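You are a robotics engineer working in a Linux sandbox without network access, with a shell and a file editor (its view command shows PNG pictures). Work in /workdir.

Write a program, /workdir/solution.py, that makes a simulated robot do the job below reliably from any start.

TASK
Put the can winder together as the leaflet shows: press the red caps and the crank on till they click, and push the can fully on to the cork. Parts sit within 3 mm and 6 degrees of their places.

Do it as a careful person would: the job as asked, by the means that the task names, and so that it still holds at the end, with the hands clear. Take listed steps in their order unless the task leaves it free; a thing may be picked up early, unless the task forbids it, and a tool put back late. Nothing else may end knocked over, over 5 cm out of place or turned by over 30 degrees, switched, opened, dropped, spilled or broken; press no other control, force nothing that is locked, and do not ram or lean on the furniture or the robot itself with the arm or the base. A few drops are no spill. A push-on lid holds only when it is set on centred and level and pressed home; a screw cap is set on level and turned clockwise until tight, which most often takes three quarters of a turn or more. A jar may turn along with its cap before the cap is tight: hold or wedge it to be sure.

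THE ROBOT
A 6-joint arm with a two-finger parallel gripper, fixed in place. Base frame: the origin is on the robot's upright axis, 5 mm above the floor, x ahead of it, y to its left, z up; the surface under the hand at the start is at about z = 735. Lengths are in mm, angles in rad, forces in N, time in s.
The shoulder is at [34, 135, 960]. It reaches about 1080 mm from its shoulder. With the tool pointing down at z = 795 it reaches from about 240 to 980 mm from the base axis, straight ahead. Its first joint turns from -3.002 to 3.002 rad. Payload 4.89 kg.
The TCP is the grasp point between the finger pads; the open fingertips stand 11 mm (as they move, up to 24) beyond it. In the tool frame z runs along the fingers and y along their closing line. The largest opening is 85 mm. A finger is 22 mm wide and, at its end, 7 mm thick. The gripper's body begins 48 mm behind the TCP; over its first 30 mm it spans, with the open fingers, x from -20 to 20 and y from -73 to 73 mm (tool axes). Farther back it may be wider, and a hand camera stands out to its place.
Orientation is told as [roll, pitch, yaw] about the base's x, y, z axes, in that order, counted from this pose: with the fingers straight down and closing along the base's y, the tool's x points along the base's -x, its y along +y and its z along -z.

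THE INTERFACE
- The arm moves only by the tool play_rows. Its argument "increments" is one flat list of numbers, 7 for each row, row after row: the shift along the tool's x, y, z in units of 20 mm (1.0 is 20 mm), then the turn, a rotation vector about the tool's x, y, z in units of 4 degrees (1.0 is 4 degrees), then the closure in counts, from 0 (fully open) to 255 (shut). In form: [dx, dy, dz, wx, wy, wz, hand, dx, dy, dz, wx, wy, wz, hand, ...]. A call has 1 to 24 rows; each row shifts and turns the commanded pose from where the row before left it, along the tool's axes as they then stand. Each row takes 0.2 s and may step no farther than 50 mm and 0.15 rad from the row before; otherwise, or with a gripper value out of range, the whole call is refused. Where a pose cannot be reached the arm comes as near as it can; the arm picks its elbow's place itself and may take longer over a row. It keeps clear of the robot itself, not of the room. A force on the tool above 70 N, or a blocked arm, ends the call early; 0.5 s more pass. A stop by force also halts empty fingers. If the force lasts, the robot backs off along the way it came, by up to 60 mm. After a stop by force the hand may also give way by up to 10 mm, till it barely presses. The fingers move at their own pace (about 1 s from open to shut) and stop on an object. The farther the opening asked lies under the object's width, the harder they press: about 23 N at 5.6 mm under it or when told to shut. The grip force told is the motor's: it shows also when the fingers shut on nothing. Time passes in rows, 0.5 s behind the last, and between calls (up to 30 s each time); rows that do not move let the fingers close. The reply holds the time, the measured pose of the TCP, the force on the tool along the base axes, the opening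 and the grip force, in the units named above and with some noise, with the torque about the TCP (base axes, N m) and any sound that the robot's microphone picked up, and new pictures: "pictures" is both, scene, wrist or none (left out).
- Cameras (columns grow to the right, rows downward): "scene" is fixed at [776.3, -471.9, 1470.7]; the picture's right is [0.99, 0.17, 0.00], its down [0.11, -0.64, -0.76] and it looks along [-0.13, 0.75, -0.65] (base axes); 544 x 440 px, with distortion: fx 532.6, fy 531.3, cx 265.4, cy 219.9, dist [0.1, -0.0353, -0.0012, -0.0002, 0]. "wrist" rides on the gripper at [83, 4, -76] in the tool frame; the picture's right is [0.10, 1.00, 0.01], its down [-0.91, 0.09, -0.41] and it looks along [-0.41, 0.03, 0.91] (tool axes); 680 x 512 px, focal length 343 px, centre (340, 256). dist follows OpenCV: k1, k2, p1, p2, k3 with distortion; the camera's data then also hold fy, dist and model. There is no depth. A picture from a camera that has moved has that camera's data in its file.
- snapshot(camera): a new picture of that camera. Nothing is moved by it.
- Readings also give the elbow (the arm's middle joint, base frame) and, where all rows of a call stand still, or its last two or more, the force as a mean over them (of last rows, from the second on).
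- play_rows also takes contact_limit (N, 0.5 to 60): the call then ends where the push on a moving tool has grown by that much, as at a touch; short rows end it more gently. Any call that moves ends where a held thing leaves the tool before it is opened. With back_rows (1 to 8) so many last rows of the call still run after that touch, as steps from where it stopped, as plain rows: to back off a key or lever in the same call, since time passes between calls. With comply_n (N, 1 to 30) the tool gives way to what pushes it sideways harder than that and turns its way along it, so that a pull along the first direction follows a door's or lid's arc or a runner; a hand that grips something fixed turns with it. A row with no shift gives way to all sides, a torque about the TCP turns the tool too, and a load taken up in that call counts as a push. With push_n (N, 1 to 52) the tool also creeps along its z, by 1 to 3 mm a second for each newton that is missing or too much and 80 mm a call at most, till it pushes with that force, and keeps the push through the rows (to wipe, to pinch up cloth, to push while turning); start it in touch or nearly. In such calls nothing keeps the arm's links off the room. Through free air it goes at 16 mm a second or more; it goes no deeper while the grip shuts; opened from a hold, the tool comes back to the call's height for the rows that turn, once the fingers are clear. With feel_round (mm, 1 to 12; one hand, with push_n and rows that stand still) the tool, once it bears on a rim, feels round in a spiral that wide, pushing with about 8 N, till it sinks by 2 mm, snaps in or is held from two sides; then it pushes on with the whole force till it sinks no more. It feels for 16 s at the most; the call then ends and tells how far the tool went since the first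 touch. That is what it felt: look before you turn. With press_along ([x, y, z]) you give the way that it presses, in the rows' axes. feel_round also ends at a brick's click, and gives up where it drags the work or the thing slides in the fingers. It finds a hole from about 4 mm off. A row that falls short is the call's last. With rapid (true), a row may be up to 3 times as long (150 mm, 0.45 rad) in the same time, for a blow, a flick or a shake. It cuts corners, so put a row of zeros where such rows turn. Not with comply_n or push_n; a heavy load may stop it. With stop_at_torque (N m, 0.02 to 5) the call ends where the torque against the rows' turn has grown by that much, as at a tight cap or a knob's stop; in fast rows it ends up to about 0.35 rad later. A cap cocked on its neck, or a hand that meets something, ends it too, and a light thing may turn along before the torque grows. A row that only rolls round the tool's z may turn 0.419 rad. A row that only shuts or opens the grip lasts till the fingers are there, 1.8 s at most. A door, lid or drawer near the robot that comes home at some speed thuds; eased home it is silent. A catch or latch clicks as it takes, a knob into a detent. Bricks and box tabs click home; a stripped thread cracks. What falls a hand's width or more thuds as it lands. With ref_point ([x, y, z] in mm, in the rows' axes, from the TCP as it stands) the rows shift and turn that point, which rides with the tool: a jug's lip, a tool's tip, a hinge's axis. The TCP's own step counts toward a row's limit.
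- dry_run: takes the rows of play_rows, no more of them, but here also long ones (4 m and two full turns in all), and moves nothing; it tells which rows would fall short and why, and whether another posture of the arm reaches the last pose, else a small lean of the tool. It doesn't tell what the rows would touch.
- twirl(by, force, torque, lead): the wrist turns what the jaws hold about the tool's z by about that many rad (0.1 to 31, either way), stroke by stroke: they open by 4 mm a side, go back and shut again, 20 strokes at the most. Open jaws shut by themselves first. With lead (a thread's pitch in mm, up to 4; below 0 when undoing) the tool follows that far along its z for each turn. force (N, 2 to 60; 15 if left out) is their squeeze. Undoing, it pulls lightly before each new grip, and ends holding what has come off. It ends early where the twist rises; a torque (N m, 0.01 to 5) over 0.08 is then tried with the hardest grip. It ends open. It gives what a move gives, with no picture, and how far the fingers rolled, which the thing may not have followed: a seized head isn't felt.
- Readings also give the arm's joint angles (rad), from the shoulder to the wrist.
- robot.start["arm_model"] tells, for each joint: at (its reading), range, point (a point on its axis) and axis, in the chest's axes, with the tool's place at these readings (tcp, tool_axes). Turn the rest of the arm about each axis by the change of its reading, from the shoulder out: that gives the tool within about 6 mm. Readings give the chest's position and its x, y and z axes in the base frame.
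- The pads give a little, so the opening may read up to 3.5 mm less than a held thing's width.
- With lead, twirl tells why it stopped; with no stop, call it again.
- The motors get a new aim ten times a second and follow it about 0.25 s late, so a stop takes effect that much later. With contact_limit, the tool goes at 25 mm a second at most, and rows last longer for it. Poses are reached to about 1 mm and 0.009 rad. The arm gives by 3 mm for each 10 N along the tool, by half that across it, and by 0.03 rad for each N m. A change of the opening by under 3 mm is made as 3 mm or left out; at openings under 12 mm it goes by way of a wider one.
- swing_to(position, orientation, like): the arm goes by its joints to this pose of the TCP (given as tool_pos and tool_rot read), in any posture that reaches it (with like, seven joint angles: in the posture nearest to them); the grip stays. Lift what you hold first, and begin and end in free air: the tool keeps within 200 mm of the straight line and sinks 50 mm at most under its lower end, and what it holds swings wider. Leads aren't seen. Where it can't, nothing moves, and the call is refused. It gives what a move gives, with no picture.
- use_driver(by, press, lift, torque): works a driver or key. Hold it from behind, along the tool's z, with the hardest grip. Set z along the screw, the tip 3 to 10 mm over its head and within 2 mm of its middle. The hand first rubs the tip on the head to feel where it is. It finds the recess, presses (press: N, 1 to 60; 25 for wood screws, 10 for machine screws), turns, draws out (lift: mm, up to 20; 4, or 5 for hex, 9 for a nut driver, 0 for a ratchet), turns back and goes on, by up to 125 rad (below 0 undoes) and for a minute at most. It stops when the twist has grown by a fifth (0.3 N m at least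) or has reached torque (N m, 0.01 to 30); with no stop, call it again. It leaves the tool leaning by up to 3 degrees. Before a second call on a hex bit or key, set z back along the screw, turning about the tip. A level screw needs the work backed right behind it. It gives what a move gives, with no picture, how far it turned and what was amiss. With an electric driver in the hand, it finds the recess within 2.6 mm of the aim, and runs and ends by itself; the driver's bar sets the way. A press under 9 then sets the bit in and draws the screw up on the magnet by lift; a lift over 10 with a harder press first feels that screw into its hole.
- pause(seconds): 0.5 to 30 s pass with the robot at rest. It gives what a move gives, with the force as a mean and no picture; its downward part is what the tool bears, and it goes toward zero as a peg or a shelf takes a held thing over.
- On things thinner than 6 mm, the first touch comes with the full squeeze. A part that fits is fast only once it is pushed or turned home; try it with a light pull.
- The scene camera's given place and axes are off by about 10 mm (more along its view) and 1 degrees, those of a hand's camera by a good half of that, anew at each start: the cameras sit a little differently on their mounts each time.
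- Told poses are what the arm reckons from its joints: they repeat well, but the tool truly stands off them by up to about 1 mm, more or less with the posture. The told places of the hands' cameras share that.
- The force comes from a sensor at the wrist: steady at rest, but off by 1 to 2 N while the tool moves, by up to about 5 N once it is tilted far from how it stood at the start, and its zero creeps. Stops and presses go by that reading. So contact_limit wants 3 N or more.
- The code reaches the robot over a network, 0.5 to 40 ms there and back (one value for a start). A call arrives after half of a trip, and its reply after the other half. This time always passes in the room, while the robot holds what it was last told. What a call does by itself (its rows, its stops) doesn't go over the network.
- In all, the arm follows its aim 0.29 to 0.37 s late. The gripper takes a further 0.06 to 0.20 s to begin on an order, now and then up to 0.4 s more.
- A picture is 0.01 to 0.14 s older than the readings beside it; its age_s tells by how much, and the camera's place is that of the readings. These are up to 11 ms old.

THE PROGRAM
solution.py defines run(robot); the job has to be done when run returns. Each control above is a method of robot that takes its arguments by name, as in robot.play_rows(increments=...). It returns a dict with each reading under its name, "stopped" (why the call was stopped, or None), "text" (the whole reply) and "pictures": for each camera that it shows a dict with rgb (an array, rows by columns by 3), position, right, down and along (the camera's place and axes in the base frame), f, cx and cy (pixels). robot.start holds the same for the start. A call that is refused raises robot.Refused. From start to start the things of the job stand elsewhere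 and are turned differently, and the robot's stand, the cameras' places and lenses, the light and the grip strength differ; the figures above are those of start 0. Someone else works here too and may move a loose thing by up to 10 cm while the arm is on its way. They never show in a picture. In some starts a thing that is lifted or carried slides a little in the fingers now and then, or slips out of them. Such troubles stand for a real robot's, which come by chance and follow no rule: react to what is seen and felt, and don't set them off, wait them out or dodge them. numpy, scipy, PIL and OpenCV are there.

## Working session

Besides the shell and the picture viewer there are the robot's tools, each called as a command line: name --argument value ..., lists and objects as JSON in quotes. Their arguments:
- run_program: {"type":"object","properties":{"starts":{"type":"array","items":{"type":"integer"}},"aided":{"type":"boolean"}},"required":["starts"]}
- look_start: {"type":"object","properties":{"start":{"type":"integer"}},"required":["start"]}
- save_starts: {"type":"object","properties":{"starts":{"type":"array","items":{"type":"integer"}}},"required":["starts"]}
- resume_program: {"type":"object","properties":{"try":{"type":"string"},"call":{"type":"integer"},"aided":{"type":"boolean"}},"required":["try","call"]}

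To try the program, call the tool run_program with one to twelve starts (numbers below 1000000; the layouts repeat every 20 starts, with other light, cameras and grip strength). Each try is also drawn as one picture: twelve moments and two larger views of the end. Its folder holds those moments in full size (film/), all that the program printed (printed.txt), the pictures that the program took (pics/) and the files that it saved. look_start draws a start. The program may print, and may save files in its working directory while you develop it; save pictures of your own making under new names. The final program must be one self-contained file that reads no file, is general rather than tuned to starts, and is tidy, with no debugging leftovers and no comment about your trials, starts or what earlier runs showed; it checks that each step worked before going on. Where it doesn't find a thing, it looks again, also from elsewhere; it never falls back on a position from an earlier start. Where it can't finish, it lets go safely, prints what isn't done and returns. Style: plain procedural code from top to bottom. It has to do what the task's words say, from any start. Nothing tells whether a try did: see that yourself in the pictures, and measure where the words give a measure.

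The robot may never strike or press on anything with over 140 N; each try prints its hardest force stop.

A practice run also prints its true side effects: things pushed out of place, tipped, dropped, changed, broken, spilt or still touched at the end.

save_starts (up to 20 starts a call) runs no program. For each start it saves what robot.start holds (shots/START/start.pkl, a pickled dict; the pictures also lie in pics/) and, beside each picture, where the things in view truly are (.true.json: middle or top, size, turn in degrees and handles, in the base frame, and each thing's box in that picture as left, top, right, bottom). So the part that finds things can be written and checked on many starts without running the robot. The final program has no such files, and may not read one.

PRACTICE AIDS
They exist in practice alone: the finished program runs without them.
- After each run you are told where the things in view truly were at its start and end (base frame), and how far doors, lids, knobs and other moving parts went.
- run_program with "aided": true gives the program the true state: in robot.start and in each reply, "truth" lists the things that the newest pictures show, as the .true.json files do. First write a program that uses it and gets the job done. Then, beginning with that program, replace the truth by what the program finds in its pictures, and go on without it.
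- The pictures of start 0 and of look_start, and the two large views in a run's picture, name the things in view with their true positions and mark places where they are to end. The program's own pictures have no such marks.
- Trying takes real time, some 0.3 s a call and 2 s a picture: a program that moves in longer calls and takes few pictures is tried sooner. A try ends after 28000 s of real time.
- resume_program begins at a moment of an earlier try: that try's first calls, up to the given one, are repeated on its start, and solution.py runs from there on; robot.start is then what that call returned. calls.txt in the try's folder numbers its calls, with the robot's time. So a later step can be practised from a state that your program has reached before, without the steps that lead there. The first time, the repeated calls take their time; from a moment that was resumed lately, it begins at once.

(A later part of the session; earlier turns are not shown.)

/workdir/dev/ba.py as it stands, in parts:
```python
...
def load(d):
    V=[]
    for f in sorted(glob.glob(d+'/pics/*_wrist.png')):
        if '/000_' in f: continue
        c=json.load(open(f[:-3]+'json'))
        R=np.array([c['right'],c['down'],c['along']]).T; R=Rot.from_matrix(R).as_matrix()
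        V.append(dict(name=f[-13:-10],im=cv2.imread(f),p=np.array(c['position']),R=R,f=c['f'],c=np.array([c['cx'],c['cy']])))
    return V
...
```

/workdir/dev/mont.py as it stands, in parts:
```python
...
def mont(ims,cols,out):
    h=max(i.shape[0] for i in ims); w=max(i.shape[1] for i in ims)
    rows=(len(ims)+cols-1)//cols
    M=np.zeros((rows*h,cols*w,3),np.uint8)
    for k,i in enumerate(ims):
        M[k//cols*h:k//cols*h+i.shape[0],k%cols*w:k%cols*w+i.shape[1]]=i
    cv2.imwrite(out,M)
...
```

View /workdir/view/a.png

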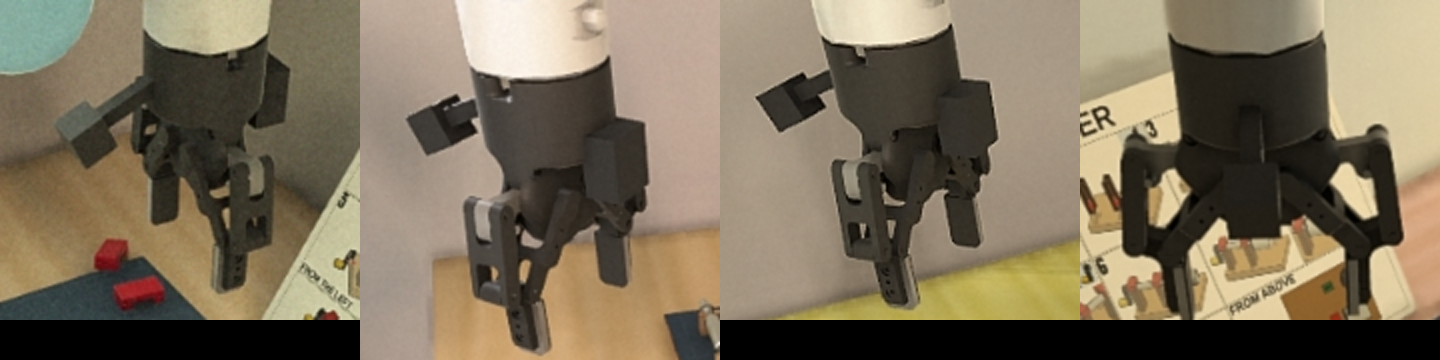

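```bash
cd /workdir; mkdir -p src; cat > src/10_geometry.py <<'E'


# ---------------------------------------------------------------- geometry

X, Y, Z = np.eye(3)
DEG = np.pi / 180


def unit(v):
    return v / (np.linalg.norm(v, axis=-1, keepdims=True) + 1e-12)


def pose(position=(0, 0, 0), axes=None):
    T = np.eye(4)
    T[:3, 3] = position
    if axes is not None:
        T[:3, :3] = axes
    return T


def turn(rotvec):
    return pose(axes=cv2.Rodrigues(np.asarray(rotvec, float))[0])


def inverse(T):
    return pose(-T[:3, :3].T @ T[:3, 3], T[:3, :3].T)


def apply(T, points):
    return np.asarray(points, float) @ T[:3, :3].T + T[:3, 3]


def shifted(T, by):
    return pose(T[:3, 3] + by, T[:3, :3])


def rotvec_of(T):
    return Rotation.from_matrix(T[:3, :3]).as_rotvec()


def angle_between(a, b):
    return np.arccos(np.clip(unit(a) @ unit(b), -1, 1))


def heading(v):
    return np.arctan2(v[1], v[0])
E
cat > dev/mot0.py <<'E'
import numpy as np, cv2, pickle
from scipy.spatial.transform import Rotation
S={}
DOWN=np.diag([-1.,1.,-1.])
def tool_of(r): return pose(r['tool_pos'],Rotation.from_euler('xyz',r['tool_rot']).as_matrix()@DOWN)
def arm(T):
    z=T[:3,2]; W=T[:3,3]-242*z-[60,0,960]
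    q1=heading(W)-np.arcsin(min(1,133.3/np.hypot(*W[:2])))
    v=np.array([-np.sin(q1),np.cos(q1),0]); e=unit(np.cross(z,v))
    return np.linalg.norm(W-99.7*e-133.3*v), np.arctan2(T[:3,1]@e,-T[:3,0]@e), e
def with_roll(p,z,roll):
    T=pose(p); T[:3,2]=z; e=arm(T)[2]; g=np.cross(z,e)
    x=-np.cos(roll)*e-np.sin(roll)*g
    return pose(p,np.c_[x,np.cross(z,x),z])
def ok(T):
    d,roll,_=arm(T); return 200<d<805 and abs(roll)<2.95
def line(A,B,step=45):
    ra,rb=arm(A)[1],arm(B)[1]
    n=1
    while True:
        P=[with_roll(A[:3,3]*(1-t)+B[:3,3]*t,unit(A[:3,2]*(1-t)+B[:3,2]*t),ra*(1-t)+rb*t) for t in np.linspace(0,1,n+1)]
        w=max(max(np.linalg.norm(b[:3,3]-a[:3,3])/step,np.linalg.norm(rotvec_of(inverse(a)@b))/0.14) for a,b in zip(P,P[1:]))
        if w<=1: return P[1:]
        n=max(n+1,int(n*w))
def play(P,still=0,pictures=None,**kw):
    A=S['T']; rows=[]
    for B in P:
        D=inverse(A)@B; rows.append([*D[:3,3]/20,*rotvec_of(D)/(4*DEG),S['hand']]); A=B
    rows+=[[0]*6+[S['hand']]]*still
    for k in range(0,len(rows),24):
        a=dict(kw)
        if pictures and k+24>=len(rows): a['pictures']=pictures
        r=S['robot'].play_rows(increments=[float(x) for row in rows[k:k+24] for x in row],**a)
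        S['r']=r; S['T']=tool_of(r)
        if r['stopped']: break
    print('go',A[:3,3].round(1),'err',(S['T']-A)[:3,3].round(2),(rotvec_of(S['T']@inverse(A))/DEG).round(2),'F',r['force'],'w',r['grip_width'],r['finger_force'],r['stopped'],'t',r['t'])
    return r
def go(B,step=45,**kw): return play(line(S['T'],B,step),**kw)
def travel(B,h,**kw):
    A=S['T']; A1=shifted(A,Z*max(0,h-A[2,3])); B1=shifted(B,Z*max(0,h-B[2,3]))
    return play(line(A,A1)+line(A1,B1)+line(B1,B),**kw)
def init(robot):
    S.update(robot=robot,r=robot.start,T=tool_of(robot.start),hand=0)
    c=robot.start['pictures']['wrist']
    S['cam']=inverse(S['T'])@pose(c['position'],np.array([c['right'],c['down'],c['along']]).T)
def view_pose(target,dist,az,el):
    T=turn(Z*az)@turn(Y*(el-66*DEG))@pose(axes=DOWN); C=T@S['cam']
    return shifted(T,np.array(target)-C[:3,2]*dist-C[:3,3])
def truth(r):
    T=r['truth']
    return T['things'] if isinstance(T,dict) else T
E
(head -2 dev/mot0.py; cat src/10_geometry.py; tail -n +3 dev/mot0.py) > dev/lib1.py
cat dev/lib1.py > solution.py; cat >> solution.py <<'E'
def run(robot):
    init(robot)
    T=truth(robot.start)
    g=lambda n:[t for t in T if n in t['name']]
    b=g('base')[0]; a=np.radians(b['yaw']); z0=b['foot_top_z'][0]; B=pose([*b['centre'][:2],z0])@turn(Z*a)
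    log=[]
    def look(name,t,d,az,el):
        V=view_pose(t,d,a+az*DEG,el*DEG)
        if not ok(V): print('skip',name,az,el); return
        pts=apply(V,[[x,y,z] for x in(-11,11) for y in(-55,-43,43,55) for z in(11,-20)]+[[105,0,-80],[83,0,-65],[0,0,-48],[0,73,-50],[0,-73,-50]])
        if pts[:,2].min()<z0+30: print('low',name,az,el); return
        for o in T:
            if 'board' in o['name'] or 'base' in o['name'] or 'leaf' in o['name']: continue
            if ((np.hypot(*(pts[:,:2]-o['centre'][:2]).T)<55)&(pts[:,2]<o['foot_top_z'][1]+8)).any(): print('hit',name,az,el); return
        q=apply(inverse(B),pts)
        if ((abs(q[:,0])<290)&(q[:,1]-110>0.55*q[:,2])).any(): print('leaf',name,az,el); return
        if ((np.hypot(q[:,0]-75,q[:,1]-45)<40)&(q[:,2]<90)).any(): print('pin'); return
        r=travel(V,z0+200,pictures='wrist',still=1)
        log.append(dict(name=name,az=az,el=el,T=S['T'],pic=r['pictures']['wrist'],w=r['grip_width']))
    c=apply(B,[0,0,24])
    for az,el,d in ((90,66,260),(90,90,220),(90,35,240),(20,55,250),(0,85,230),(-50,85,260),(160,55,250),(180,85,230),(215,85,260)):
        look('base',c,d,az,el)
    for n in ('spindle','crank','cap','edged','spool','guide','slotted'):
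        for k,t in enumerate(g(n)[:2 if n=='slotted' else 1]):
            c=np.array(t['centre'])
            for az,el,d in ((90,90,150),(0,30,165),(45,25,165),(90,25,165),(135,25,165),(180,30,165)):
                if n in('guide','slotted','spool') and el==90: d=190
                look(n+str(k),c,d,az,el)
            if n=='spindle':
                for dx in(-80,70):
                    look('spindle0',c+B[:3,0]*dx,130,90,80)
                look('spindle0',c+B[:3,0]*-100,150,20,25)
    look('leaf',apply(B,[0,200,100]),450,90,45)
    look('leaf',apply(B,[100,200,100]),450,150,45)
    look('leaf',apply(B,[-100,200,100]),450,30,45)
    pickle.dump(dict(log=log,truth=T),open('views.pkl','wb'))
E
```

```text
(no output)
```

run_program --starts '[13]' --aided true

```text
start 13: the program ran to its end; ended at 178 s after 50 calls; force stops 0; side effects: none; picture: runs/004_start13/film.png
truly, at the start (base frame, mm): slotted post middle [921.0, -46.0, 799.0], turned 75.0 degrees; slotted post middle [606.0, 1.0, 747.0], turned -94.0 degrees; winder spindle middle [427.0, 366.0, 771.0], turned -138.0 degrees; edged can middle [778.0, -9.0, 771.0], turned 42.0 degrees; twine spool middle [830.0, 112.0, 776.0], turned -119.0 degrees; green twine guide middle [862.0, -70.0, 792.0], turned -18.0 degrees; red post cap middle [464.0, 499.0, 754.0], turned -80.0 degrees; red post cap middle [614.0, 492.0, 754.0], turned -21.0 degrees; crank middle [552.0, 434.0, 758.0], turned 177.0 degrees; winder base middle [687.0, 230.0, 786.0], turned -48.0 degrees; blue work board middle [673.0, 231.0, 756.0], turned -48.0 degrees
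truly, at the end (base frame, mm): slotted post middle [921.0, -46.0, 799.0], turned 75.0 degrees; slotted post middle [606.0, 1.0, 747.0], turned -94.0 degrees; winder spindle middle [427.0, 366.0, 771.0], turned -138.0 degrees; edged can middle [778.0, -9.0, 771.0], turned 42.0 degrees; twine spool middle [830.0, 112.0, 776.0], turned -119.0 degrees; green twine guide middle [862.0, -70.0, 792.0], turned -18.0 degrees; red post cap middle [464.0, 499.0, 754.0], turned -80.0 degrees; red post cap middle [614.0, 492.0, 754.0], turned -21.0 degrees; crank middle [552.0, 434.0, 758.0], turned 177.0 degrees; can winder leaflet middle [861.0, 403.0, 870.0], turned -48.0 degrees
0] w 85.2 0.0 None t 99.2
go [466.6 467.5 825.6] err [-0.38  0.26 -0.48] [0.37 0.07 0.28] F [2.7, -0.8, 0.2] w 85.2 0.1 None t 102.6
go [483.8 483.3 828. ] err [-0.11  0.4   0.57] [-0.32 -0.1  -0.18] F [2.0, -0.7, -0.4] w 85.2 0.0 None t 105.8
hit edged0 90 90
go [758.2   6.7 845. ] err [ 0.61  0.   -2.13] [0.14 0.13 0.1 ] F [-2.1, -0.1, 1.4] w 85.2 0.0 None t 113.9
go [746.5 -11.6 842.6] err [-0.64 -0.32  0.22] [-0.08  0.1  -0.17] F [-0.4, -0.2, 1.6] w 85.2 0.0 None t 117.2
go [757.6 -33.1 842.6] err [0.12 0.27 0.32] [ 0.23 -0.06 -0.06] F [1.5, -0.8, 1.2] w 85.2 0.1 None t 120.6
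hit edged0 135 25
go [797.8 -24.7 845. ] err [-0.11 -0.    0.07] [-0.18  0.09  0.26] F [2.0, -0.6, -0.8] w 85.2 0.1 None t 125.2
skip spool0 90 90
go [810.2 127.7 850. ] err [-0.19 -0.8   0.27] [-0.13  0.    0.03] F [-1.8, 0.0, 1.3] w 85.2 0.0 None t 133.1
go [798.5 109.4 847.6] err [0.46 0.38 0.22] [ 0.17 -0.15  0.06] F [-0.5, -0.4, 1.6] w 85.2 0.1 None t 136.6
go [809.6  87.9 847.6] err [ 0.32  0.27 -0.68] [ 0.1  -0.17 -0.04] F [1.4, -0.3, 1.0] w 85.2 0.0 None t 139.8
hit spool0 135 25
hit spool0 180 30
skip guide0 90 90
hit guide0 0 30
go [830.5 -72.6 863.6] err [-1.04 -0.42  0.72] [-0.09 -0.02 -0.17] F [-0.2, 0.2, 1.4] w 85.2 0.0 None t 142.8
go [841.6 -94.1 863.6] err [ 0.42 -0.43  0.02] [-0.14  0.15  0.11] F [1.7, -0.2, 0.7] w 85.2 0.1 None t 145.9
go [ 864.6 -101.5  863.6] err [0.02 0.86 0.32] [ 0.2  -0.01 -0.03] F [2.7, -0.6, 0.0] w 85.2 0.0 None t 148.7
skip guide0 180 30
skip slotted0 90 90
hit slotted0 0 30
hit slotted0 45 25
hit slotted0 90 25
hit slotted0 135 25
skip slotted0 180 30
go [648.5  32.  830.6] err [-0.32  0.6  -0.96] [-0.24  0.11  0.16] F [-0.9, 0.0, 0.2] w 85.2 0.1 None t 152.8
go [586.2  16.7 821. ] err [-0.09 -0.5  -0.03] [ 0.11 -0.09 -0.08] F [-1.5, -0.1, 1.5] w 85.2 0.2 None t 157.6
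go [574.5  -1.6 818.6] err [0.36 0.18 0.32] [-0.08  0.1   0.  ] F [-0.3, -0.4, 1.4] w 85.2 0.0 None t 160.8
go [585.6 -23.1 818.6] err [-0.38 -0.13 -1.28] [ 0.18  0.06 -0.08] F [1.7, -0.6, 0.9] w 85.2 0.0 None t 164.3
go [608.6 -30.5 818.6] err [0.32 0.26 0.62] [-0.11 -0.3  -0.17] F [2.9, -0.5, 0.2] w 85.2 0.2 None t 167.5
go [625.8 -14.7 821. ] err [ 0.59 -0.    0.07] [ 0.1   0.21 -0.15] F [2.2, -0.5, -1.3] w 85.2 0.1 None t 170.8
go [ 698.6  216.3 1130.7] err [-2.36  0.38 -0.42] [-0.02  0.02  0.11] F [0.7, -0.2, -0.1] w 85.2 0.1 None t 175.0
skip leaf 150 45
go [ 572.4  483.1 1130.7] err [-1.24 -0.49 -0.22] [-0.19  0.09 -0.07] F [-0.5, -0.4, 0.7] w 85.2 0.0 None t 177.9
```

```bash
cd /workdir; ls runs/004_start13; python3 - <<'E'
import pickle,cv2,sys,numpy as np
sys.path.insert(0,'dev'); from mont import mont
L=pickle.load(open('runs/004_start13/views.pkl','rb'))['log']
print([(i,l['name'],l['az'],l['el']) for i,l in enumerate(L)])
def crop(i,r=75,k=2.5):
    im=L[i]['pic']['rgb'][::-1,::-1,::-1][256-int(r*.75):256+int(r*.75),340-r:340+r]; im=cv2.resize(im,None,fx=k,fy=k,interpolation=cv2.INTER_CUBIC)
    im=(255*(im/255)**0.7).astype(np.uint8)
    cv2.putText(im,str(i),(3,14),0,0.5,(0,255,255),1); return im
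mont([crop(i) for i,l in enumerate(L) if l['name'] in('crank0','cap0','edged0')][:16],4,'view/a.png')
E
```

```text
calls.txt
film
film.png
pics
printed.txt
solution.py
views.pkl
[(0, 'base', 90, 66), (1, 'base', 90, 90), (2, 'base', 90, 35), (3, 'base', 20, 55), (4, 'base', 0, 85), (5, 'base', -50, 85), (6, 'base', 160, 55), (7, 'base', 180, 85), (8, 'base', 215, 85), (9, 'spindle0', 90, 90), (10, 'spindle0', 0, 30), (11, 'spindle0', 45, 25), (12, 'spindle0', 90, 25), (13, 'spindle0', 135, 25), (14, 'spindle0', 180, 30), (15, 'spindle0', 20, 25), (16, 'crank0', 90, 90), (17, 'crank0', 0, 30), (18, 'crank0', 45, 25), (19, 'crank0', 90, 25), (20, 'crank0', 135, 25), (21, 'crank0', 180, 30), (22, 'cap0', 90, 90), (23, 'cap0', 0, 30), (24, 'cap0', 45, 25), (25, 'cap0', 90, 25), (26, 'cap0', 135, 25), (27, 'cap0', 180, 30), (28, 'edged0', 0, 30), (29, 'edged0', 45, 25), (30, 'edged0', 90, 25), (31, 'edged0', 180, 30), (32, 'spool0', 0, 30), (33, 'spool0', 45, 25), (34, 'spool0', 90, 25), (35, 'guide0', 45, 25), (36, 'guide0', 90, 25), (37, 'guide0', 135, 25), (38, 'slotted1', 90, 90), (39, 'slotted1', 0, 30), (40, 'slotted1', 45, 25), (41, 'slotted1', 90, 25), (42, 'slotted1', 135, 25), (43, 'slotted1', 180, 30), (44, 'leaf', 90, 45), (45, 'leaf', 30, 45)]
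```

View /workdir/view/a.png

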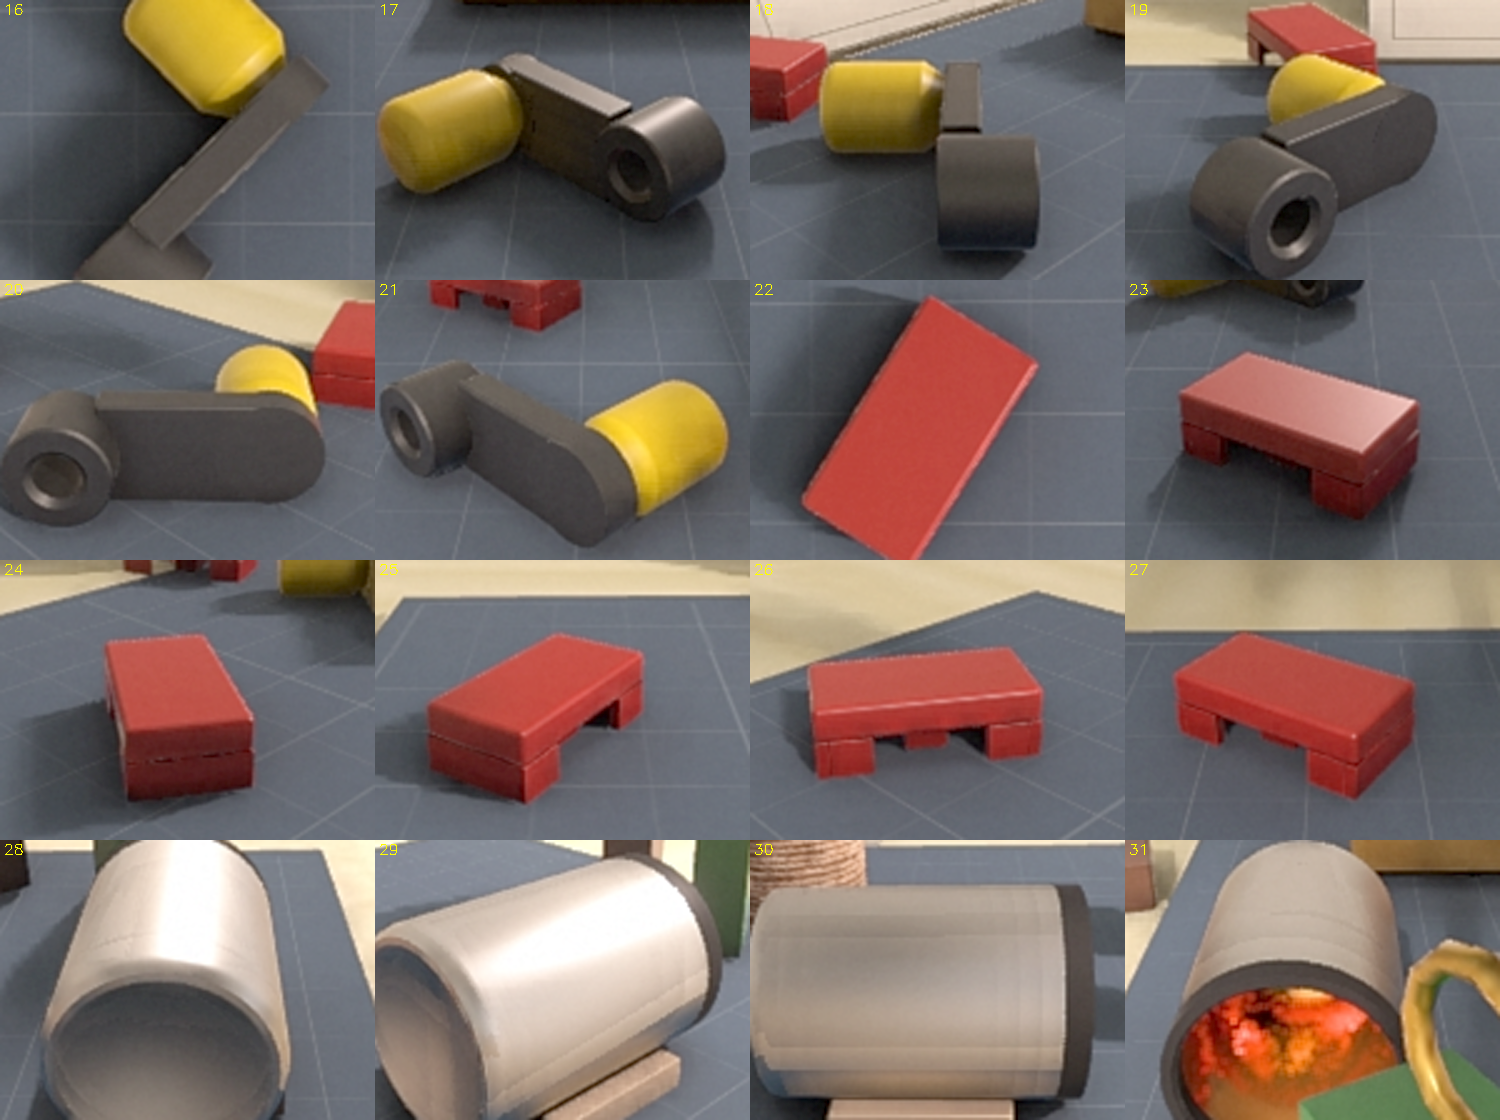

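```bash
cd /workdir; python3 dev/ba.py runs/004_start13;  python3 - <<'E'
import pickle,cv2,sys,numpy as np
sys.path.insert(0,'dev'); from mont import mont
L=pickle.load(open('runs/004_start13/views.pkl','rb'))['log']
def crop(i,r=150,k=1.25,dx=0,dy=0):
    im=L[i]['pic']['rgb'][::-1,::-1,::-1][256+dy-int(r*.75):256+dy+int(r*.75),340+dx-r:340+dx+r]; im=cv2.resize(im,None,fx=k,fy=k,interpolation=cv2.INTER_CUBIC)
    im=(255*(im/255)**0.7).astype(np.uint8)
    cv2.putText(im,str(i),(3,14),0,0.5,(0,255,255),1); return im
mont([crop(12,75,2.5,-140),crop(15,75,2.5),crop(12,100,1.875,130),crop(34,125,1.5),crop(36,125,1.5),crop(38,125,1.5),crop(43,100,1.875),crop(40,100,1.875)],4,'view/a.png')
E
```

```text
177 5825 [-3.3758 -0.15   -8.3388 -0.0123 -0.0039  0.001 ] 0.19293302906933743 2.19477370040667
177 5825 [-3.3621 -0.1879 -8.6294 -0.0124 -0.0039  0.001   0.0014] 0.1913460486763651 2.19477370040667
177 5825 [-3.3299 -0.2868 -8.4732 -0.0117 -0.0041  0.0009  0.0009 -0.521  -0.8991  0.0005] 0.19117304099991408 2.0081225119553014
```

View /workdir/view/a.png

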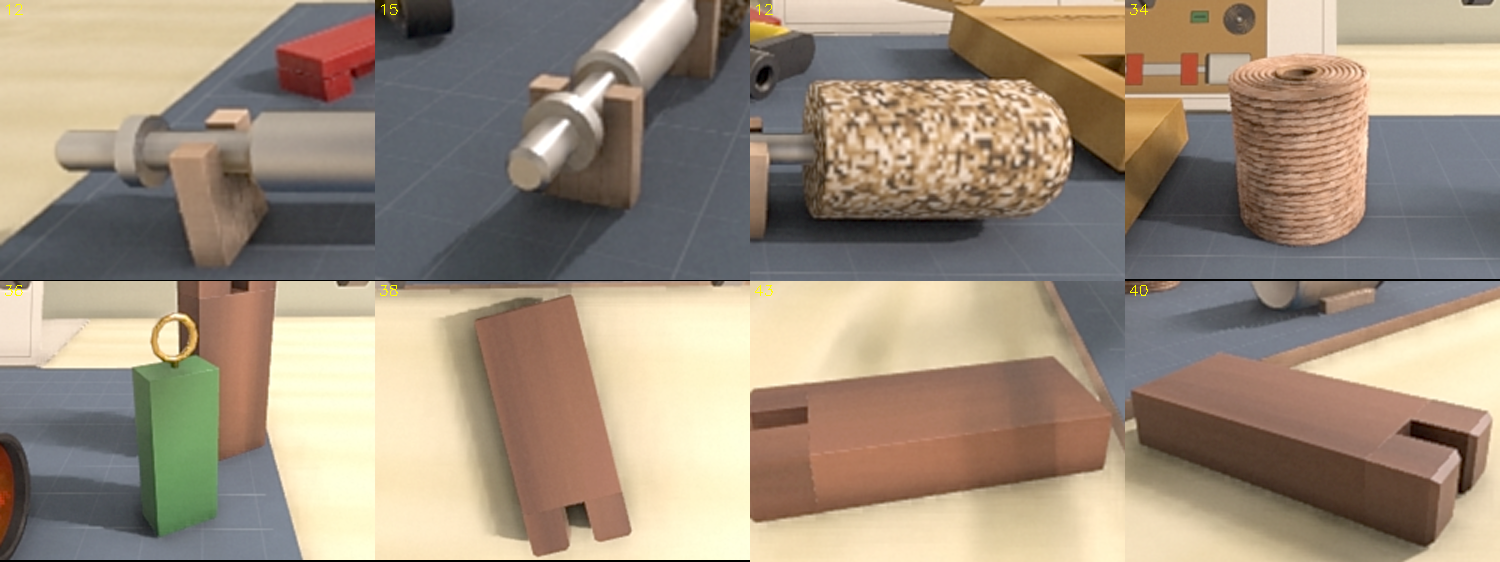

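```bash
cd /workdir; cat > src/20_solids.py <<'E'


# ---------------------------------------------------------------- shapes
# A shape is a union of convex solids, plus curves that show on their faces.


def block(xs, ys, zs):
    return np.array(list(itertools.product(xs, ys, zs)), float)


def circle(axis, along, radius, at=(0, 0, 0), sides=32):
    a = np.arange(sides)[:, None] * 2 * np.pi / sides
    return at + axis * along + radius * (np.roll(axis, 1) * np.cos(a) + np.roll(axis, 2) * np.sin(a))


def lathe(axis, profile, at=(0, 0, 0), sides=32):
    return np.vstack([circle(axis, along, radius, at, sides) for along, radius in profile])


def rectangle(centre, size):
    return centre + np.array([[-1, -1, 0], [1, -1, 0], [1, 1, 0], [-1, 1, 0]]) * [*size, 0] / 2


def outside(planes, points):
    """About how far the points lie outside a convex solid."""
    return (points @ planes[:, :3].T + planes[:, 3]).max(-1)


def make_shape(solids, curves=(), spacing=2.0):
    """Gives a shape's face planes, points along its edges and points all over its skin."""
    hulls = [ConvexHull(corners) for corners in solids]
    planes = [np.unique(hull.equations.round(6), axis=0) for hull in hulls]
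    edges, skin = [], []
    for k, hull in enumerate(hulls):
        normals = hull.equations[:, :3]
        for i, triangle in enumerate(hull.simplices):
            corners = hull.points[triangle]
            n = int(np.ptp(corners, axis=0).max() / spacing) + 1
            skin.append(np.array([[a, b, n - a - b] for a in range(n + 1) for b in range(n + 1 - a)]) @ corners / n)
            for opposite, j in enumerate(hull.neighbors[i]):
                if i < j and normals[i] @ normals[j] < 0.9999:
                    a, b = np.delete(corners, opposite, axis=0)
                    edges.append((a, b, normals[i], normals[j], normals[i] @ normals[j] < 0.5, k))
    for loop, normal in curves:
        for a, b in zip(loop, np.roll(loop, 1, axis=0)):
            facing = unit((a + b) / 2 - loop.mean(0)) if normal is None else normal
            edges.append((a, b, facing, facing, True, None))
    samples = []
    for a, b, first, second, sharp, owner in edges:
        length = np.linalg.norm(b - a)
        n = max(1, round(length / spacing))
        points = a + (np.arange(n)[:, None] + 0.5) / n * (b - a)
        for k, solid in enumerate(planes):
            if owner not in (k, None):
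                points = points[outside(solid, points) > 0.05]
        samples += [[*p, *unit(b - a), *first, *second, sharp, min(1, length / n / spacing)] for p in points]
    samples, skin = np.array(samples), np.vstack(skin)
    skin = skin[np.unique(np.round(skin / (2.5 * spacing)), axis=0, return_index=True)[1]]
    corners = np.vstack(solids)
    low, high = corners.min(0), corners.max(0)
    return dict(solids=solids, planes=planes, corners=corners, low=low, high=high, middle=(low + high) / 2,
                skin=skin, points=samples[:, :3], tangents=samples[:, 3:6], first=samples[:, 6:9],
                second=samples[:, 9:12], sharp=samples[:, 12] > 0, weights=samples[:, 13])
E
cat > src/40_fit.py <<'E'


# ---------------------------------------------------------------- fitting shapes to pictures
# A view is a picture with its camera's pose. A body is a pair (shape, 4x4 matrix with the scale in it).


def project(view, points):
    """Pixels of points that are given in the camera's frame."""
    return points[..., :2] / np.maximum(points[..., 2:], 1) * view["f"] + view["centre"]


def pixels(view, points):
    return project(view, apply(inverse(view["camera"]), points))


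def sample(image, uv):
    uv = uv.astype(np.float32)
    return cv2.remap(image, uv[..., 0], uv[..., 1], cv2.INTER_LINEAR, borderMode=cv2.BORDER_REPLICATE)


def in_sight(view, uv):
    """Which pixels are in the picture and not behind the hand."""
    height, width = view["clear"].shape
    u, v = np.clip(uv[..., 0], 0, width - 1), np.clip(uv[..., 1], 0, height - 1)
    return view["clear"][v.round().astype(int), u.round().astype(int)]


def hidden(shape, eye, points, grow):
    """Which points lie behind the shape as seen from the eye, all in the shape's frame."""
    behind = np.zeros(len(points), bool)
    for planes in shape["planes"]:
        start = planes[:, :3] @ eye + planes[:, 3] - grow
        rate = (points - eye) @ planes[:, :3].T
        rate[abs(rate) < 1e-9] = 1e-9
        crossing = -start / rate
        enters = np.where(rate < 0, crossing, 0).max(1, initial=0)
        leaves = np.where(rate > 0, crossing, 1).min(1, initial=1)
        behind |= enters < leaves
    return behind


def visible_edges(shape, to_camera, view, others):
    """Indices of the shape's edge points that the view shows, and which of them are on the outline."""
    eye = np.linalg.inv(to_camera)[:3, 3]
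    sight = eye - shape["points"]
    first, second = (sight * shape["first"]).sum(1) > 0, (sight * shape["second"]).sum(1) > 0
    seen = apply(to_camera, shape["points"])
    drawn = ((first != second) | (shape["sharp"] & first)) & (seen[:, 2] > 15)
    drawn &= abs((unit(sight) * shape["tangents"]).sum(1)) < 0.97
    chosen = np.flatnonzero(drawn & in_sight(view, project(view, seen)))
    chosen = chosen[~hidden(shape, eye, shape["points"][chosen], -0.1)]
    for other, placed in others:
        to_other = np.linalg.inv(placed) @ view["camera"]
        chosen = chosen[~hidden(other, to_other[:3, 3], apply(to_other, seen[chosen] * 0.985), 0.5)]
    return chosen, (first != second)[chosen]


def find_edges(view, uv, normal, reach):
    """Offset along each normal to the likeliest colour edge, and that edge's strength."""
    steps = np.arange(-np.ceil(reach) - 2, np.ceil(reach) + 3)
    along = normal[:, None, ::-1] * [-1, 1]
    line = uv[:, None] + steps[None, :, None] * normal[:, None]
    profile = sum(sample(view["tones"], line + k * along) for k in (-2.4, -1.2, 0, 1.2, 2.4)) / 5
    slope = np.linalg.norm(profile[:, 2:] - profile[:, :-2], axis=2)
    left, middle, right = slope[:, :-2], slope[:, 1:-1], slope[:, 2:]
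    merit = (middle >= left) * (middle > right) * middle / (middle + 25) * np.exp(-(steps[2:-2] / reach) ** 2)
    best = np.arange(len(uv)), merit.argmax(1)
    left, middle, right = left[best], middle[best], right[best]
    fraction = np.clip(0.5 * (right - left) / np.maximum(2 * middle - left - right, 1e-6), -0.5, 0.5)
    return steps[2:-2][best[1]] + fraction, middle * (merit[best] > 0)


def match_edges(shape, to_camera, view, others, reach):
    chosen, outline = visible_edges(shape, to_camera, view, others)
    if len(chosen) < 5:
        return None
    points = shape["points"][chosen]
    uv = project(view, apply(to_camera, points))
    ahead = project(view, apply(to_camera, points + shape["tangents"][chosen] * 0.5))
    normal = unit(ahead - uv)[:, ::-1] * [-1, 1]
    offset, strength = find_edges(view, uv, normal, reach)
    return dict(view=view, points=points, normal=normal, found=uv + normal * offset[:, None], offset=offset,
                clarity=strength ** 2 / (strength ** 2 + 8 ** 2), outline=outline,
                weights=shape["weights"][chosen])


def refine(shape, views, placing, spread, reaches, others=()):
    """Finds the parameters x for which placing(x, view) lays the shape's edges on those of the pictures.

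    x is expected near zero, within spread. Also gives the share of the edges that are matched."""
    spread = np.asarray(spread, float)
    x = np.zeros(len(spread))
    for reach in reaches:
        matches = [match_edges(shape, placing(x, view), view, others, reach) for view in views]
        matches = [m for m in matches if m]
        if not matches:
            return x, 0.0

        def misses(x):
            gaps = [project(m["view"], apply(placing(x, m["view"]), m["points"])) - m["found"] for m in matches]
            return (np.vstack(gaps) * normal).sum(1)

        normal, clarity, outline, weights = (np.concatenate([m[key] for m in matches])
                                             for key in ("normal", "clarity", "outline", "weights"))
        miss = misses(x)
        J = np.array([(misses(x + step) - miss) / 1e-5 for step in np.eye(len(x)) * 1e-5]).T
        for width in (reach, reach / 2, reach / 4, reach / 4):
            w = 0.2 * weights * clarity / (1 + (miss / width) ** 2) ** 2
            step = -np.linalg.solve(J.T @ (J * w[:, None]) + np.diag(spread ** -2), J.T @ (w * miss) + x / spread ** 2)
            x, miss = x + step, miss + J @ step
    counts = weights * np.where(outline, 1, 0.3)
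    return x, (counts * clarity * np.exp(-(miss / 1.2) ** 2)).sum() / (counts.sum() + 2)


def nudged(T, x, about):
    """T shifted by x[:3] and turned by x[3:6] about a point."""
    return pose(about + x[:3]) @ turn(x[3:6]) @ pose(-about) @ T


def scaling(factor):
    return np.diag([factor, factor, factor, 1.0])
E
cat > dev/model.py <<'E'
import numpy as np, cv2, itertools, pickle, sys, json
from scipy.spatial import ConvexHull, cKDTree
from scipy.spatial.transform import Rotation
from scipy.optimize import least_squares
sys.path.insert(0,'/workdir/dev'); from mont import mont
np.set_printoptions(suppress=True,linewidth=200,precision=3)
for f in ('10_geometry','20_solids','40_fit'): exec(open(f'/workdir/src/{f}.py').read())
D=pickle.load(open('/workdir/runs/004_start13/views.pkl','rb'))
fix=pose([-3.3758,-0.15,-8.3388])@turn([-0.0123,-0.0039,0.001])
def mkview(l):
    c=l['pic']; C=pose(c['position'],Rotation.from_matrix(np.array([c['right'],c['down'],c['along']]).T).as_matrix())
    v=dict(told=C,camera=C@fix,f=c['f'],centre=np.array([c['cx']-.5,c['cy']-.5]),rgb=c['rgb'],name=l['name'])
    v['tones']=cv2.GaussianBlur(c['rgb'].astype(np.float32),(0,0),0.6)
    m=np.zeros(c['rgb'].shape[:2],np.uint8); m[4:-4,4:-4]=1
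    for s in(-1,1):
        for b in (block((-13,13),(s*41,s*58),(-30,13)),block((-21,21),(s*38,s*75),(-55,-24))):
            cv2.fillConvexPoly(m,cv2.convexHull(pixels(v,apply(l['T'],b)).astype(np.int32)),0)
    v['clear']=m>0
    return v
V=[mkview(l) for l in D['log']]
def draw(v,shape,T,r=None,size=375,others=()):
    M=inverse(v['camera'])@T
    ch,o=visible_edges(shape,M,v,others); uv=project(v,apply(M,shape['points'][ch]))
    c=(uv.min(0)+uv.max(0))/2; r=r or np.ptp(uv,axis=0).max()/2+8; k=size/2/r
    A=np.array([[-k,0,size/2+k*c[0]],[0,-k,size/2+k*c[1]]])
    im=cv2.warpAffine((255*(v['rgb'][...,::-1]/255)**0.7).astype(np.uint8),A,(size,size),flags=cv2.INTER_CUBIC)
    for p in uv@A[:,:2].T+A[:,2]: cv2.circle(im,tuple((p*16).round().astype(int)),12,(0,255,0),-1,cv2.LINE_AA,4)
    return im
def fitdims(make,dims,free,T,views,spread=(20,20,20,.3,.3,.3),others=(),reaches=(8,5,3,2,2),dsig=3):
    dims=dict(dims)
    for reach in reaches:
        sh=make(**dims); c=apply(T,sh['middle']); T0=T
        x,q=refine(sh,views,lambda x,v:inverse(v['camera'])@nudged(T0,x,c),spread,[reach]*2,others); T=nudged(T0,x,c)
        M=[m for m in (match_edges(sh,inverse(v['camera'])@T,v,others,reach) for v in views) if m]
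        def res(sh2,T2):
            out=[]
            tree=cKDTree(np.c_[sh2['points'],abs(sh2['tangents'])*6]) if sh2 is not sh else None
            for m in M:
                P=m['points']
                if tree is not None:
                    i0=cKDTree(sh['points']).query(P)[1]
                    i=tree.query(np.c_[P,abs(sh['tangents'][i0])*6])[1]
                    d=sh2['points'][i]-P; t=sh2['tangents'][i]; d-=t*(d*t).sum(1)[:,None]; d[np.linalg.norm(d,axis=1)>0.05]=0; P=P+d
                out.append(((project(m['view'],apply(inverse(m['view']['camera'])@T2,P))-m['found'])*m['normal']).sum(1))
            return np.concatenate(out)
        r0=res(sh,T)
        J=[(res(sh,nudged(T,e*1e-4,c))-r0)/1e-4 for e in np.eye(6)]+[(res(make(**{**dims,k:dims[k]+0.02}),T)-r0)/0.02 for k in free]
        J=np.array(J).T; w0=np.concatenate([m['clarity']*m['weights'] for m in M]); x=np.zeros(J.shape[1]); sp=np.r_[spread,[dsig]*len(free)]
        for wd in (reach,reach/2,reach/3,reach/3):
            w=w0/(1+((r0+J@x)/wd)**2)**2
            x=-np.linalg.solve(J.T@(J*w[:,None])+np.diag(sp**-2.),J.T@(w*r0))
        T=nudged(T,x,c)
        for k,d in zip(free,x[6:]): dims[k]+=d
    print({k:round(float(v),2) for k,v in dims.items()},'q %.2f med %.2f'%(q,np.median(abs(r0+J@x))))
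    sh=make(**dims)
    print('  at',T[:3,3],'mid',apply(T,sh['middle']),'eul',Rotation.from_matrix(T[:3,:3]).as_euler('xyz',True),'size',sh['high']-sh['low'])
    return sh,T
E
cat > dev/m_base.py <<'E'
from model import *
def base(L,W,H,x1,x2,y1,a1,b1,x3,y3,a3,b3,px,py,pr,ph):
    return make_shape([block((-L/2,L/2),(-W/2,W/2),(0,H)),lathe(Z,[(H,pr),(ph-2,pr),(ph,pr-1.5)],(px,py,0),16)],
      [(rectangle((x1,y1,H),(a1,b1)),Z),(rectangle((x2,y1,H),(a1,b1)),Z),(rectangle((x3,y3,H),(a3,b3)),Z)],3)
d=dict(L=240,W=160,H=26,x1=-96,x2=-8,y1=-40,a1=21,b1=45,x3=8,y3=45,a3=29,b3=19,px=74,py=42,pr=4.5,ph=81)
T=pose([687,230,746])@turn(Z*-48*DEG)
vs=[v for v in V if v['name']=='base']
sh,T=fitdims(base,d,list(d),T,vs)
mont([draw(vs[i],sh,T,size=700)[100:600] for i in (1,3)],2,'/workdir/view/a.png')
for sub in (range(9),(1,2,3,5,6,8),(0,2,4,7),(1,3,6,5)):
    w=[vs[i] for i in sub]
    x,q=refine(sh,w,lambda x,v:inverse(v['told']@fix@pose(x[7:10])@turn(x[10:]))@nudged(T,x,T[:3,3])@scaling(1+x[6]),[20,20,20,.003,.003,.1,.05,5,5,5,.01,.01,.01],(5,3,2,2))
    print(x,q)
print([t for t in D['truth'] if 'post' in t['name'] or 'spind' in t['name']])
E
cd dev; time python3 m_base.py
```

```text
{'L': 239.99, 'W': 160.09, 'H': 23.66, 'x1': -94.94, 'x2': -5.02, 'y1': -40.0, 'a1': 20.67, 'b1': 44.63, 'x3': 10.07, 'y3': 45.9, 'a3': 28.32, 'b3': 18.69, 'px': 74.77, 'py': 41.9, 'pr': 4.86, 'ph': 73.96} q 0.94 med 0.10
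  at [686.834 230.305 752.178] mid [686.852 230.297 789.157] eul [ -0.011   0.029 -47.625] size [239.986 160.095  73.958]
[ 0.002  0.001  0.048  0.     0.    -0.001  0.001  0.002  0.11  -0.373  0.    -0.     0.001] 0.9434104517636425
[-0.043  0.047  0.131  0.     0.001 -0.003 -0.004  0.302  0.035  0.926  0.    -0.001  0.002] 0.9435193909125423
[ 0.091 -0.057 -0.025  0.    -0.    -0.     0.005  0.1    0.144 -1.343  0.    -0.001  0.   ] 0.9445871713860682
[-0.064  0.027  0.026  0.     0.    -0.002 -0.007  0.226  0.027  1.825  0.    -0.001  0.003] 0.9444669549479898
[{'name': 'slotted post', 'centre': [921.0, -46.0, 799.0], 'size': [20.0, 44.0, 107.0], 'yaw': 75.0, 'tilt': 0, 'foot_top_z': [746.0, 853.0]}, {'name': 'slotted post', 'centre': [606.0, 1.0, 747.0], 'size': [20.0, 44.0, 107.0], 'yaw': -94.0, 'tilt': 90, 'foot_top_z': [737.0, 757.0]}, {'name': 'winder spindle', 'centre': [427.0, 366.0, 771.0], 'size': [43.0, 43.0, 222.0], 'yaw': -138.0, 'tilt': 90, 'foot_top_z': [747.0, 795.0]}, {'name': 'red post cap', 'centre': [464.0, 499.0, 754.0], 'size': [27.0, 51.0, 17.0], 'yaw': -80.0, 'tilt': 0, 'foot_top_z': [746.0, 763.0]}, {'name': 'red post cap', 'centre': [614.0, 492.0, 754.0], 'size': [27.0, 51.0, 17.0], 'yaw': -21.0, 'tilt': 0, 'foot_top_z': [746.0, 763.0]}]
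real	0m5.968s
user	0m5.856s
sys	0m0.316s
```

View /workdir/view/a.png

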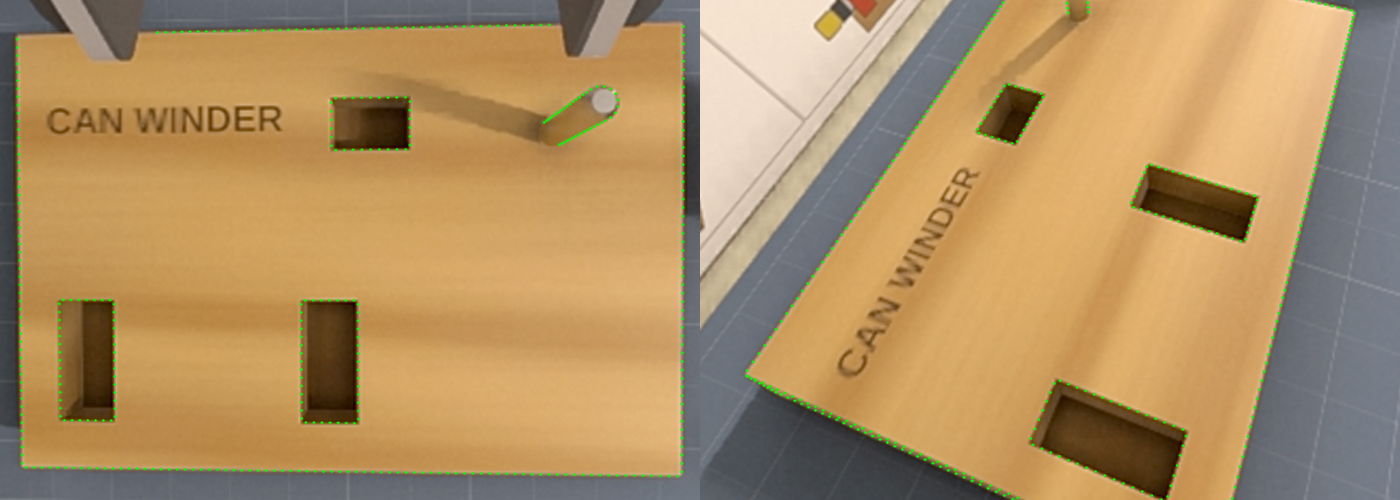

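```bash
cd /workdir/dev; cat > m_parts.py <<'E'
from model import *
B=pose([686.83,230.3,746.0])@turn(Z*-47.625*DEG)
ims=[]
def show(sh,T,idx,**k):
    print('  in base',(inverse(B)@T)[:3,3])
    for i in idx: ims.append(draw(V[i],sh,T,**k))
def by(n): return [v for v in V if v['name']==n]
def post(t,w,h,g,d,c,c2):
    s=[block((-t/2,t/2),(-w/2,w/2),(0,d))]
    for k in(-1,1): s.append(np.vstack([block((-t/2,t/2),(k*g/2,k*w/2),(d,h-c2)),block((-t/2+c,t/2-c),(k*(g/2+c),k*(w/2-c)),(h,))]))
    return make_shape(s)
d=dict(t=20,w=44,h=107,g=11,d=87,c=2,c2=2)
ax=np.array([np.cos(-94*DEG),np.sin(-94*DEG),0])
T=pose(np.array([606,1,747])-53.5*ax,np.c_[Z,np.cross(ax,Z),ax])
sh,T=fitdims(post,d,list(d),T,by('slotted1')); show(sh,T,(38,))
def spindle(r,c0,c1,cr,s0,s1,sr,k0,k1,kr,k2,kr2,L):
    return make_shape([lathe(X,[(0,r-1.5),(1.5,r),(k0,r)],sides=16),lathe(X,[(c0,cr),(c1,cr)],sides=24),lathe(X,[(s0,sr-1.5),(s0+1.5,sr),(s1-1.5,sr),(s1,sr-1.5)],sides=24),lathe(X,[(k0,kr-2),(k0+2,kr),(k1,kr),(L,kr2)])])
d=dict(r=5,c0=16,c1=21,cr=9,s0=48,s1=113,sr=10,k0=150,k1=212,kr=21.5,k2=0,kr2=16,L=222)
T=pose(np.array([427,366,771])-111*B[:3,0],B[:3,:3])
cr=make_shape([block((x-4,x+4),y,(-25,5)) for x in (36,130) for y in((-14,-5),(5,14))]+[block((x-4,x+4),(-14,14),(-25,-5)) for x in (36,130)])
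sh,T=fitdims(spindle,d,[k for k in d if k!='k2'],T,by('spindle0'),others=[(cr,T)],spread=(5,5,5,.02,.02,.02),reaches=(5,4,3,2,2)); show(sh,T,(9,12))
def cap(t,w,h,g,d):
    return make_shape([block((-t/2,t/2),(-w/2,w/2),(d,h))]+[block((-t/2,t/2),(k*g/2,k*w/2),(0,d)) for k in(-1,1)])
d=dict(t=27,w=51,h=17,g=25,d=9)
sh,T=fitdims(cap,d,list(d),pose([464,499,746])@turn(Z*-80*DEG),by('cap0')); show(sh,T,(26,))
def crank(hl,hr,a0,a1,aw,R,kr,k1,k2,k3,kr0,kr3,b):
    at=np.array([0,0,-R])
    return make_shape([lathe(X,[(0,hr),(-hl,hr)],sides=24),np.vstack([block((a0,a1),(-aw,aw),(-7,)),lathe(X,[(a0,aw),(a1,aw)],at,24)]),lathe(X,[(a1,kr0),(k1,kr),(k2,kr),(k3,kr3)],at,24)],[(circle(X,0,b,sides=16),X)])
d=dict(hl=18,hr=12,a0=-8,a1=-17,aw=12,R=45,kr=12,k1=-23,k2=-48,k3=-52,kr0=7,kr3=8,b=6.5)
a=177*DEG; ax=np.array([np.cos(a),np.sin(a),0])
best=[]
for sz in(1,-1):
  for sx in(1,-1):
    z=ax*sz; x=np.cross(Z,ax)*sx; T=pose([552,434,758],np.c_[x,np.cross(z,x),z])@pose([26,0,22.5]); c=np.array([552,434,758.])
    x_,q=refine(crank(**d),by('crank0'),lambda x,v:inverse(v['camera'])@nudged(T,x,c),[5,5,5,.1,.1,.1],(8,5,3)); best.append((q,sz,sx,nudged(T,x_,c)))
print([b[:3] for b in best])
sh,T=fitdims(crank,d,list(d),max(best)[3],by('crank0')); show(sh,T,(16,19))
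def can(r,rr,b,L,l2,r2,ri):
    return make_shape([lathe(X,[(0,rr),(b,rr)]),lathe(X,[(b,r),(l2,r),(L,r2)])],[(circle(X,0,ri),-X)])
d=dict(r=24.5,rr=25,b=6,L=72,l2=66,r2=21,ri=22)
T=pose(np.array([778,-9,771])+36*B[:3,0],(B@turn(Z*np.pi))[:3,:3])
sh,T=fitdims(can,d,list(d),T,by('edged0')[:3]+[V[i] for i in(32,40,36)],spread=(5,5,5,.02,.02,.02)); show(sh,T,(29,30,31))
def spool(r,h,c,ri):
    return make_shape([lathe(Z,[(0,r-c),(c,r),(h-c,r),(h,r-c)])],[(circle(Z,h,ri,sides=16),Z)])
d=dict(r=26,h=60,c=2,ri=6.5)
sh,T=fitdims(spool,d,list(d),pose([830,112,746]),by('spool0')+by('base'),spread=(5,5,5,.02,.02,.001)); show(sh,T,(34,1))
def guide(a,b,h,zc,R):
    return make_shape([block((-a/2,a/2),(-b/2,b/2),(0,h)),lathe(Y,[(-1,R-.6),(0,R),(1,R-.6)],(0,0,zc),20)])
d=dict(a=28,b=18,h=72,zc=83,R=9)
sh,T=fitdims(guide,d,list(d),pose([862,-70,746])@turn(Z*-18*DEG),by('guide0')); show(sh,T,(36,))
mont(ims,4,'/workdir/view/a.png')
E
time python3 m_parts.py
```

```text
{'t': 19.63, 'w': 44.25, 'h': 105.89, 'g': 8.56, 'd': 89.66, 'c': 1.24, 'c2': 5.29} q 0.21 med 1.22
  at [610.77   52.869 747.127] mid [607.522   0.023 747.112] eul [-90.979 -89.054 177.462] size [ 19.63   44.255 105.891]
  in base [  79.814 -175.774    1.127]
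{'r': 4.93, 'c0': 17.58, 'c1': 22.32, 'cr': 8.76, 's0': 49.01, 's1': 114.93, 'sr': 9.8, 'k0': 152.21, 'k1': 215.22, 'kr': 21.47, 'k2': 0.0, 'kr2': 17.35, 'L': 221.64} q 0.76 med 0.35
  at [351.821 447.882 770.946] mid [426.573 366.068 770.885] eul [ -1.683   0.031 -47.583] size [221.643  42.932  42.932]
  in base [-386.528 -100.841   24.946]
{'t': 26.75, 'w': 50.65, 'h': 16.42, 'g': 25.73, 'd': 9.64} q 0.79 med 0.30
  at [463.576 498.68  746.051] mid [463.62  498.507 754.256] eul [ -0.084   1.242 -79.612] size [26.745 50.654 16.415]
  in base [-348.734   15.954    0.051]
[(np.float64(0.5442218917269479), 1, 1), (np.float64(0.20245120738221226), 1, -1), (np.float64(0.3210089395117041), -1, 1), (np.float64(0.28932204484758073), -1, -1)]
{'hl': 19.41, 'hr': 11.96, 'a0': -10.0, 'a1': -19.22, 'aw': 11.57, 'R': 44.98, 'kr': 12.13, 'k1': -25.16, 'k2': -48.63, 'k3': -50.95, 'kr0': 8.31, 'kr3': 9.38, 'b': 5.31} q 0.73 med 0.34
  at [528.825 410.413 757.905] mid [552.64  434.731 757.847] eul [ 89.898  -0.039 -92.853] size [50.947 24.25  69.065]
  in base [-239.551    4.666   11.905]
{'r': 25.07, 'rr': 24.74, 'b': 6.5, 'L': 72.24, 'l2': 69.45, 'r2': 23.21, 'ri': 24.17} q 0.79 med 0.23
  at [803.166 -36.28  770.516] mid [778.789  -9.623 770.649] eul [  1.294  -0.21  132.442] size [72.245 50.147 50.147]
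  in base [275.344 -93.727  24.516]
{'r': 25.97, 'h': 59.0, 'c': 0.58, 'ri': 5.89} q 0.86 med 0.17
  at [829.543 111.853 746.469] mid [829.614 111.772 775.968] eul [0.157 0.138 0.009] size [51.936 51.936 58.999]
  in base [183.688  25.598   0.469]
{'a': 27.89, 'b': 17.64, 'h': 68.91, 'zc': 80.41, 'R': 8.88} q 0.83 med 0.15
  at [862.325 -69.914 746.755] mid [862.413 -69.831 791.401] eul [ -0.136   0.075 -18.433] size [27.887 17.637 89.291]
  in base [340.063 -72.692   0.755]
real	0m25.748s
user	0m24.653s
sys	0m0.596s
```

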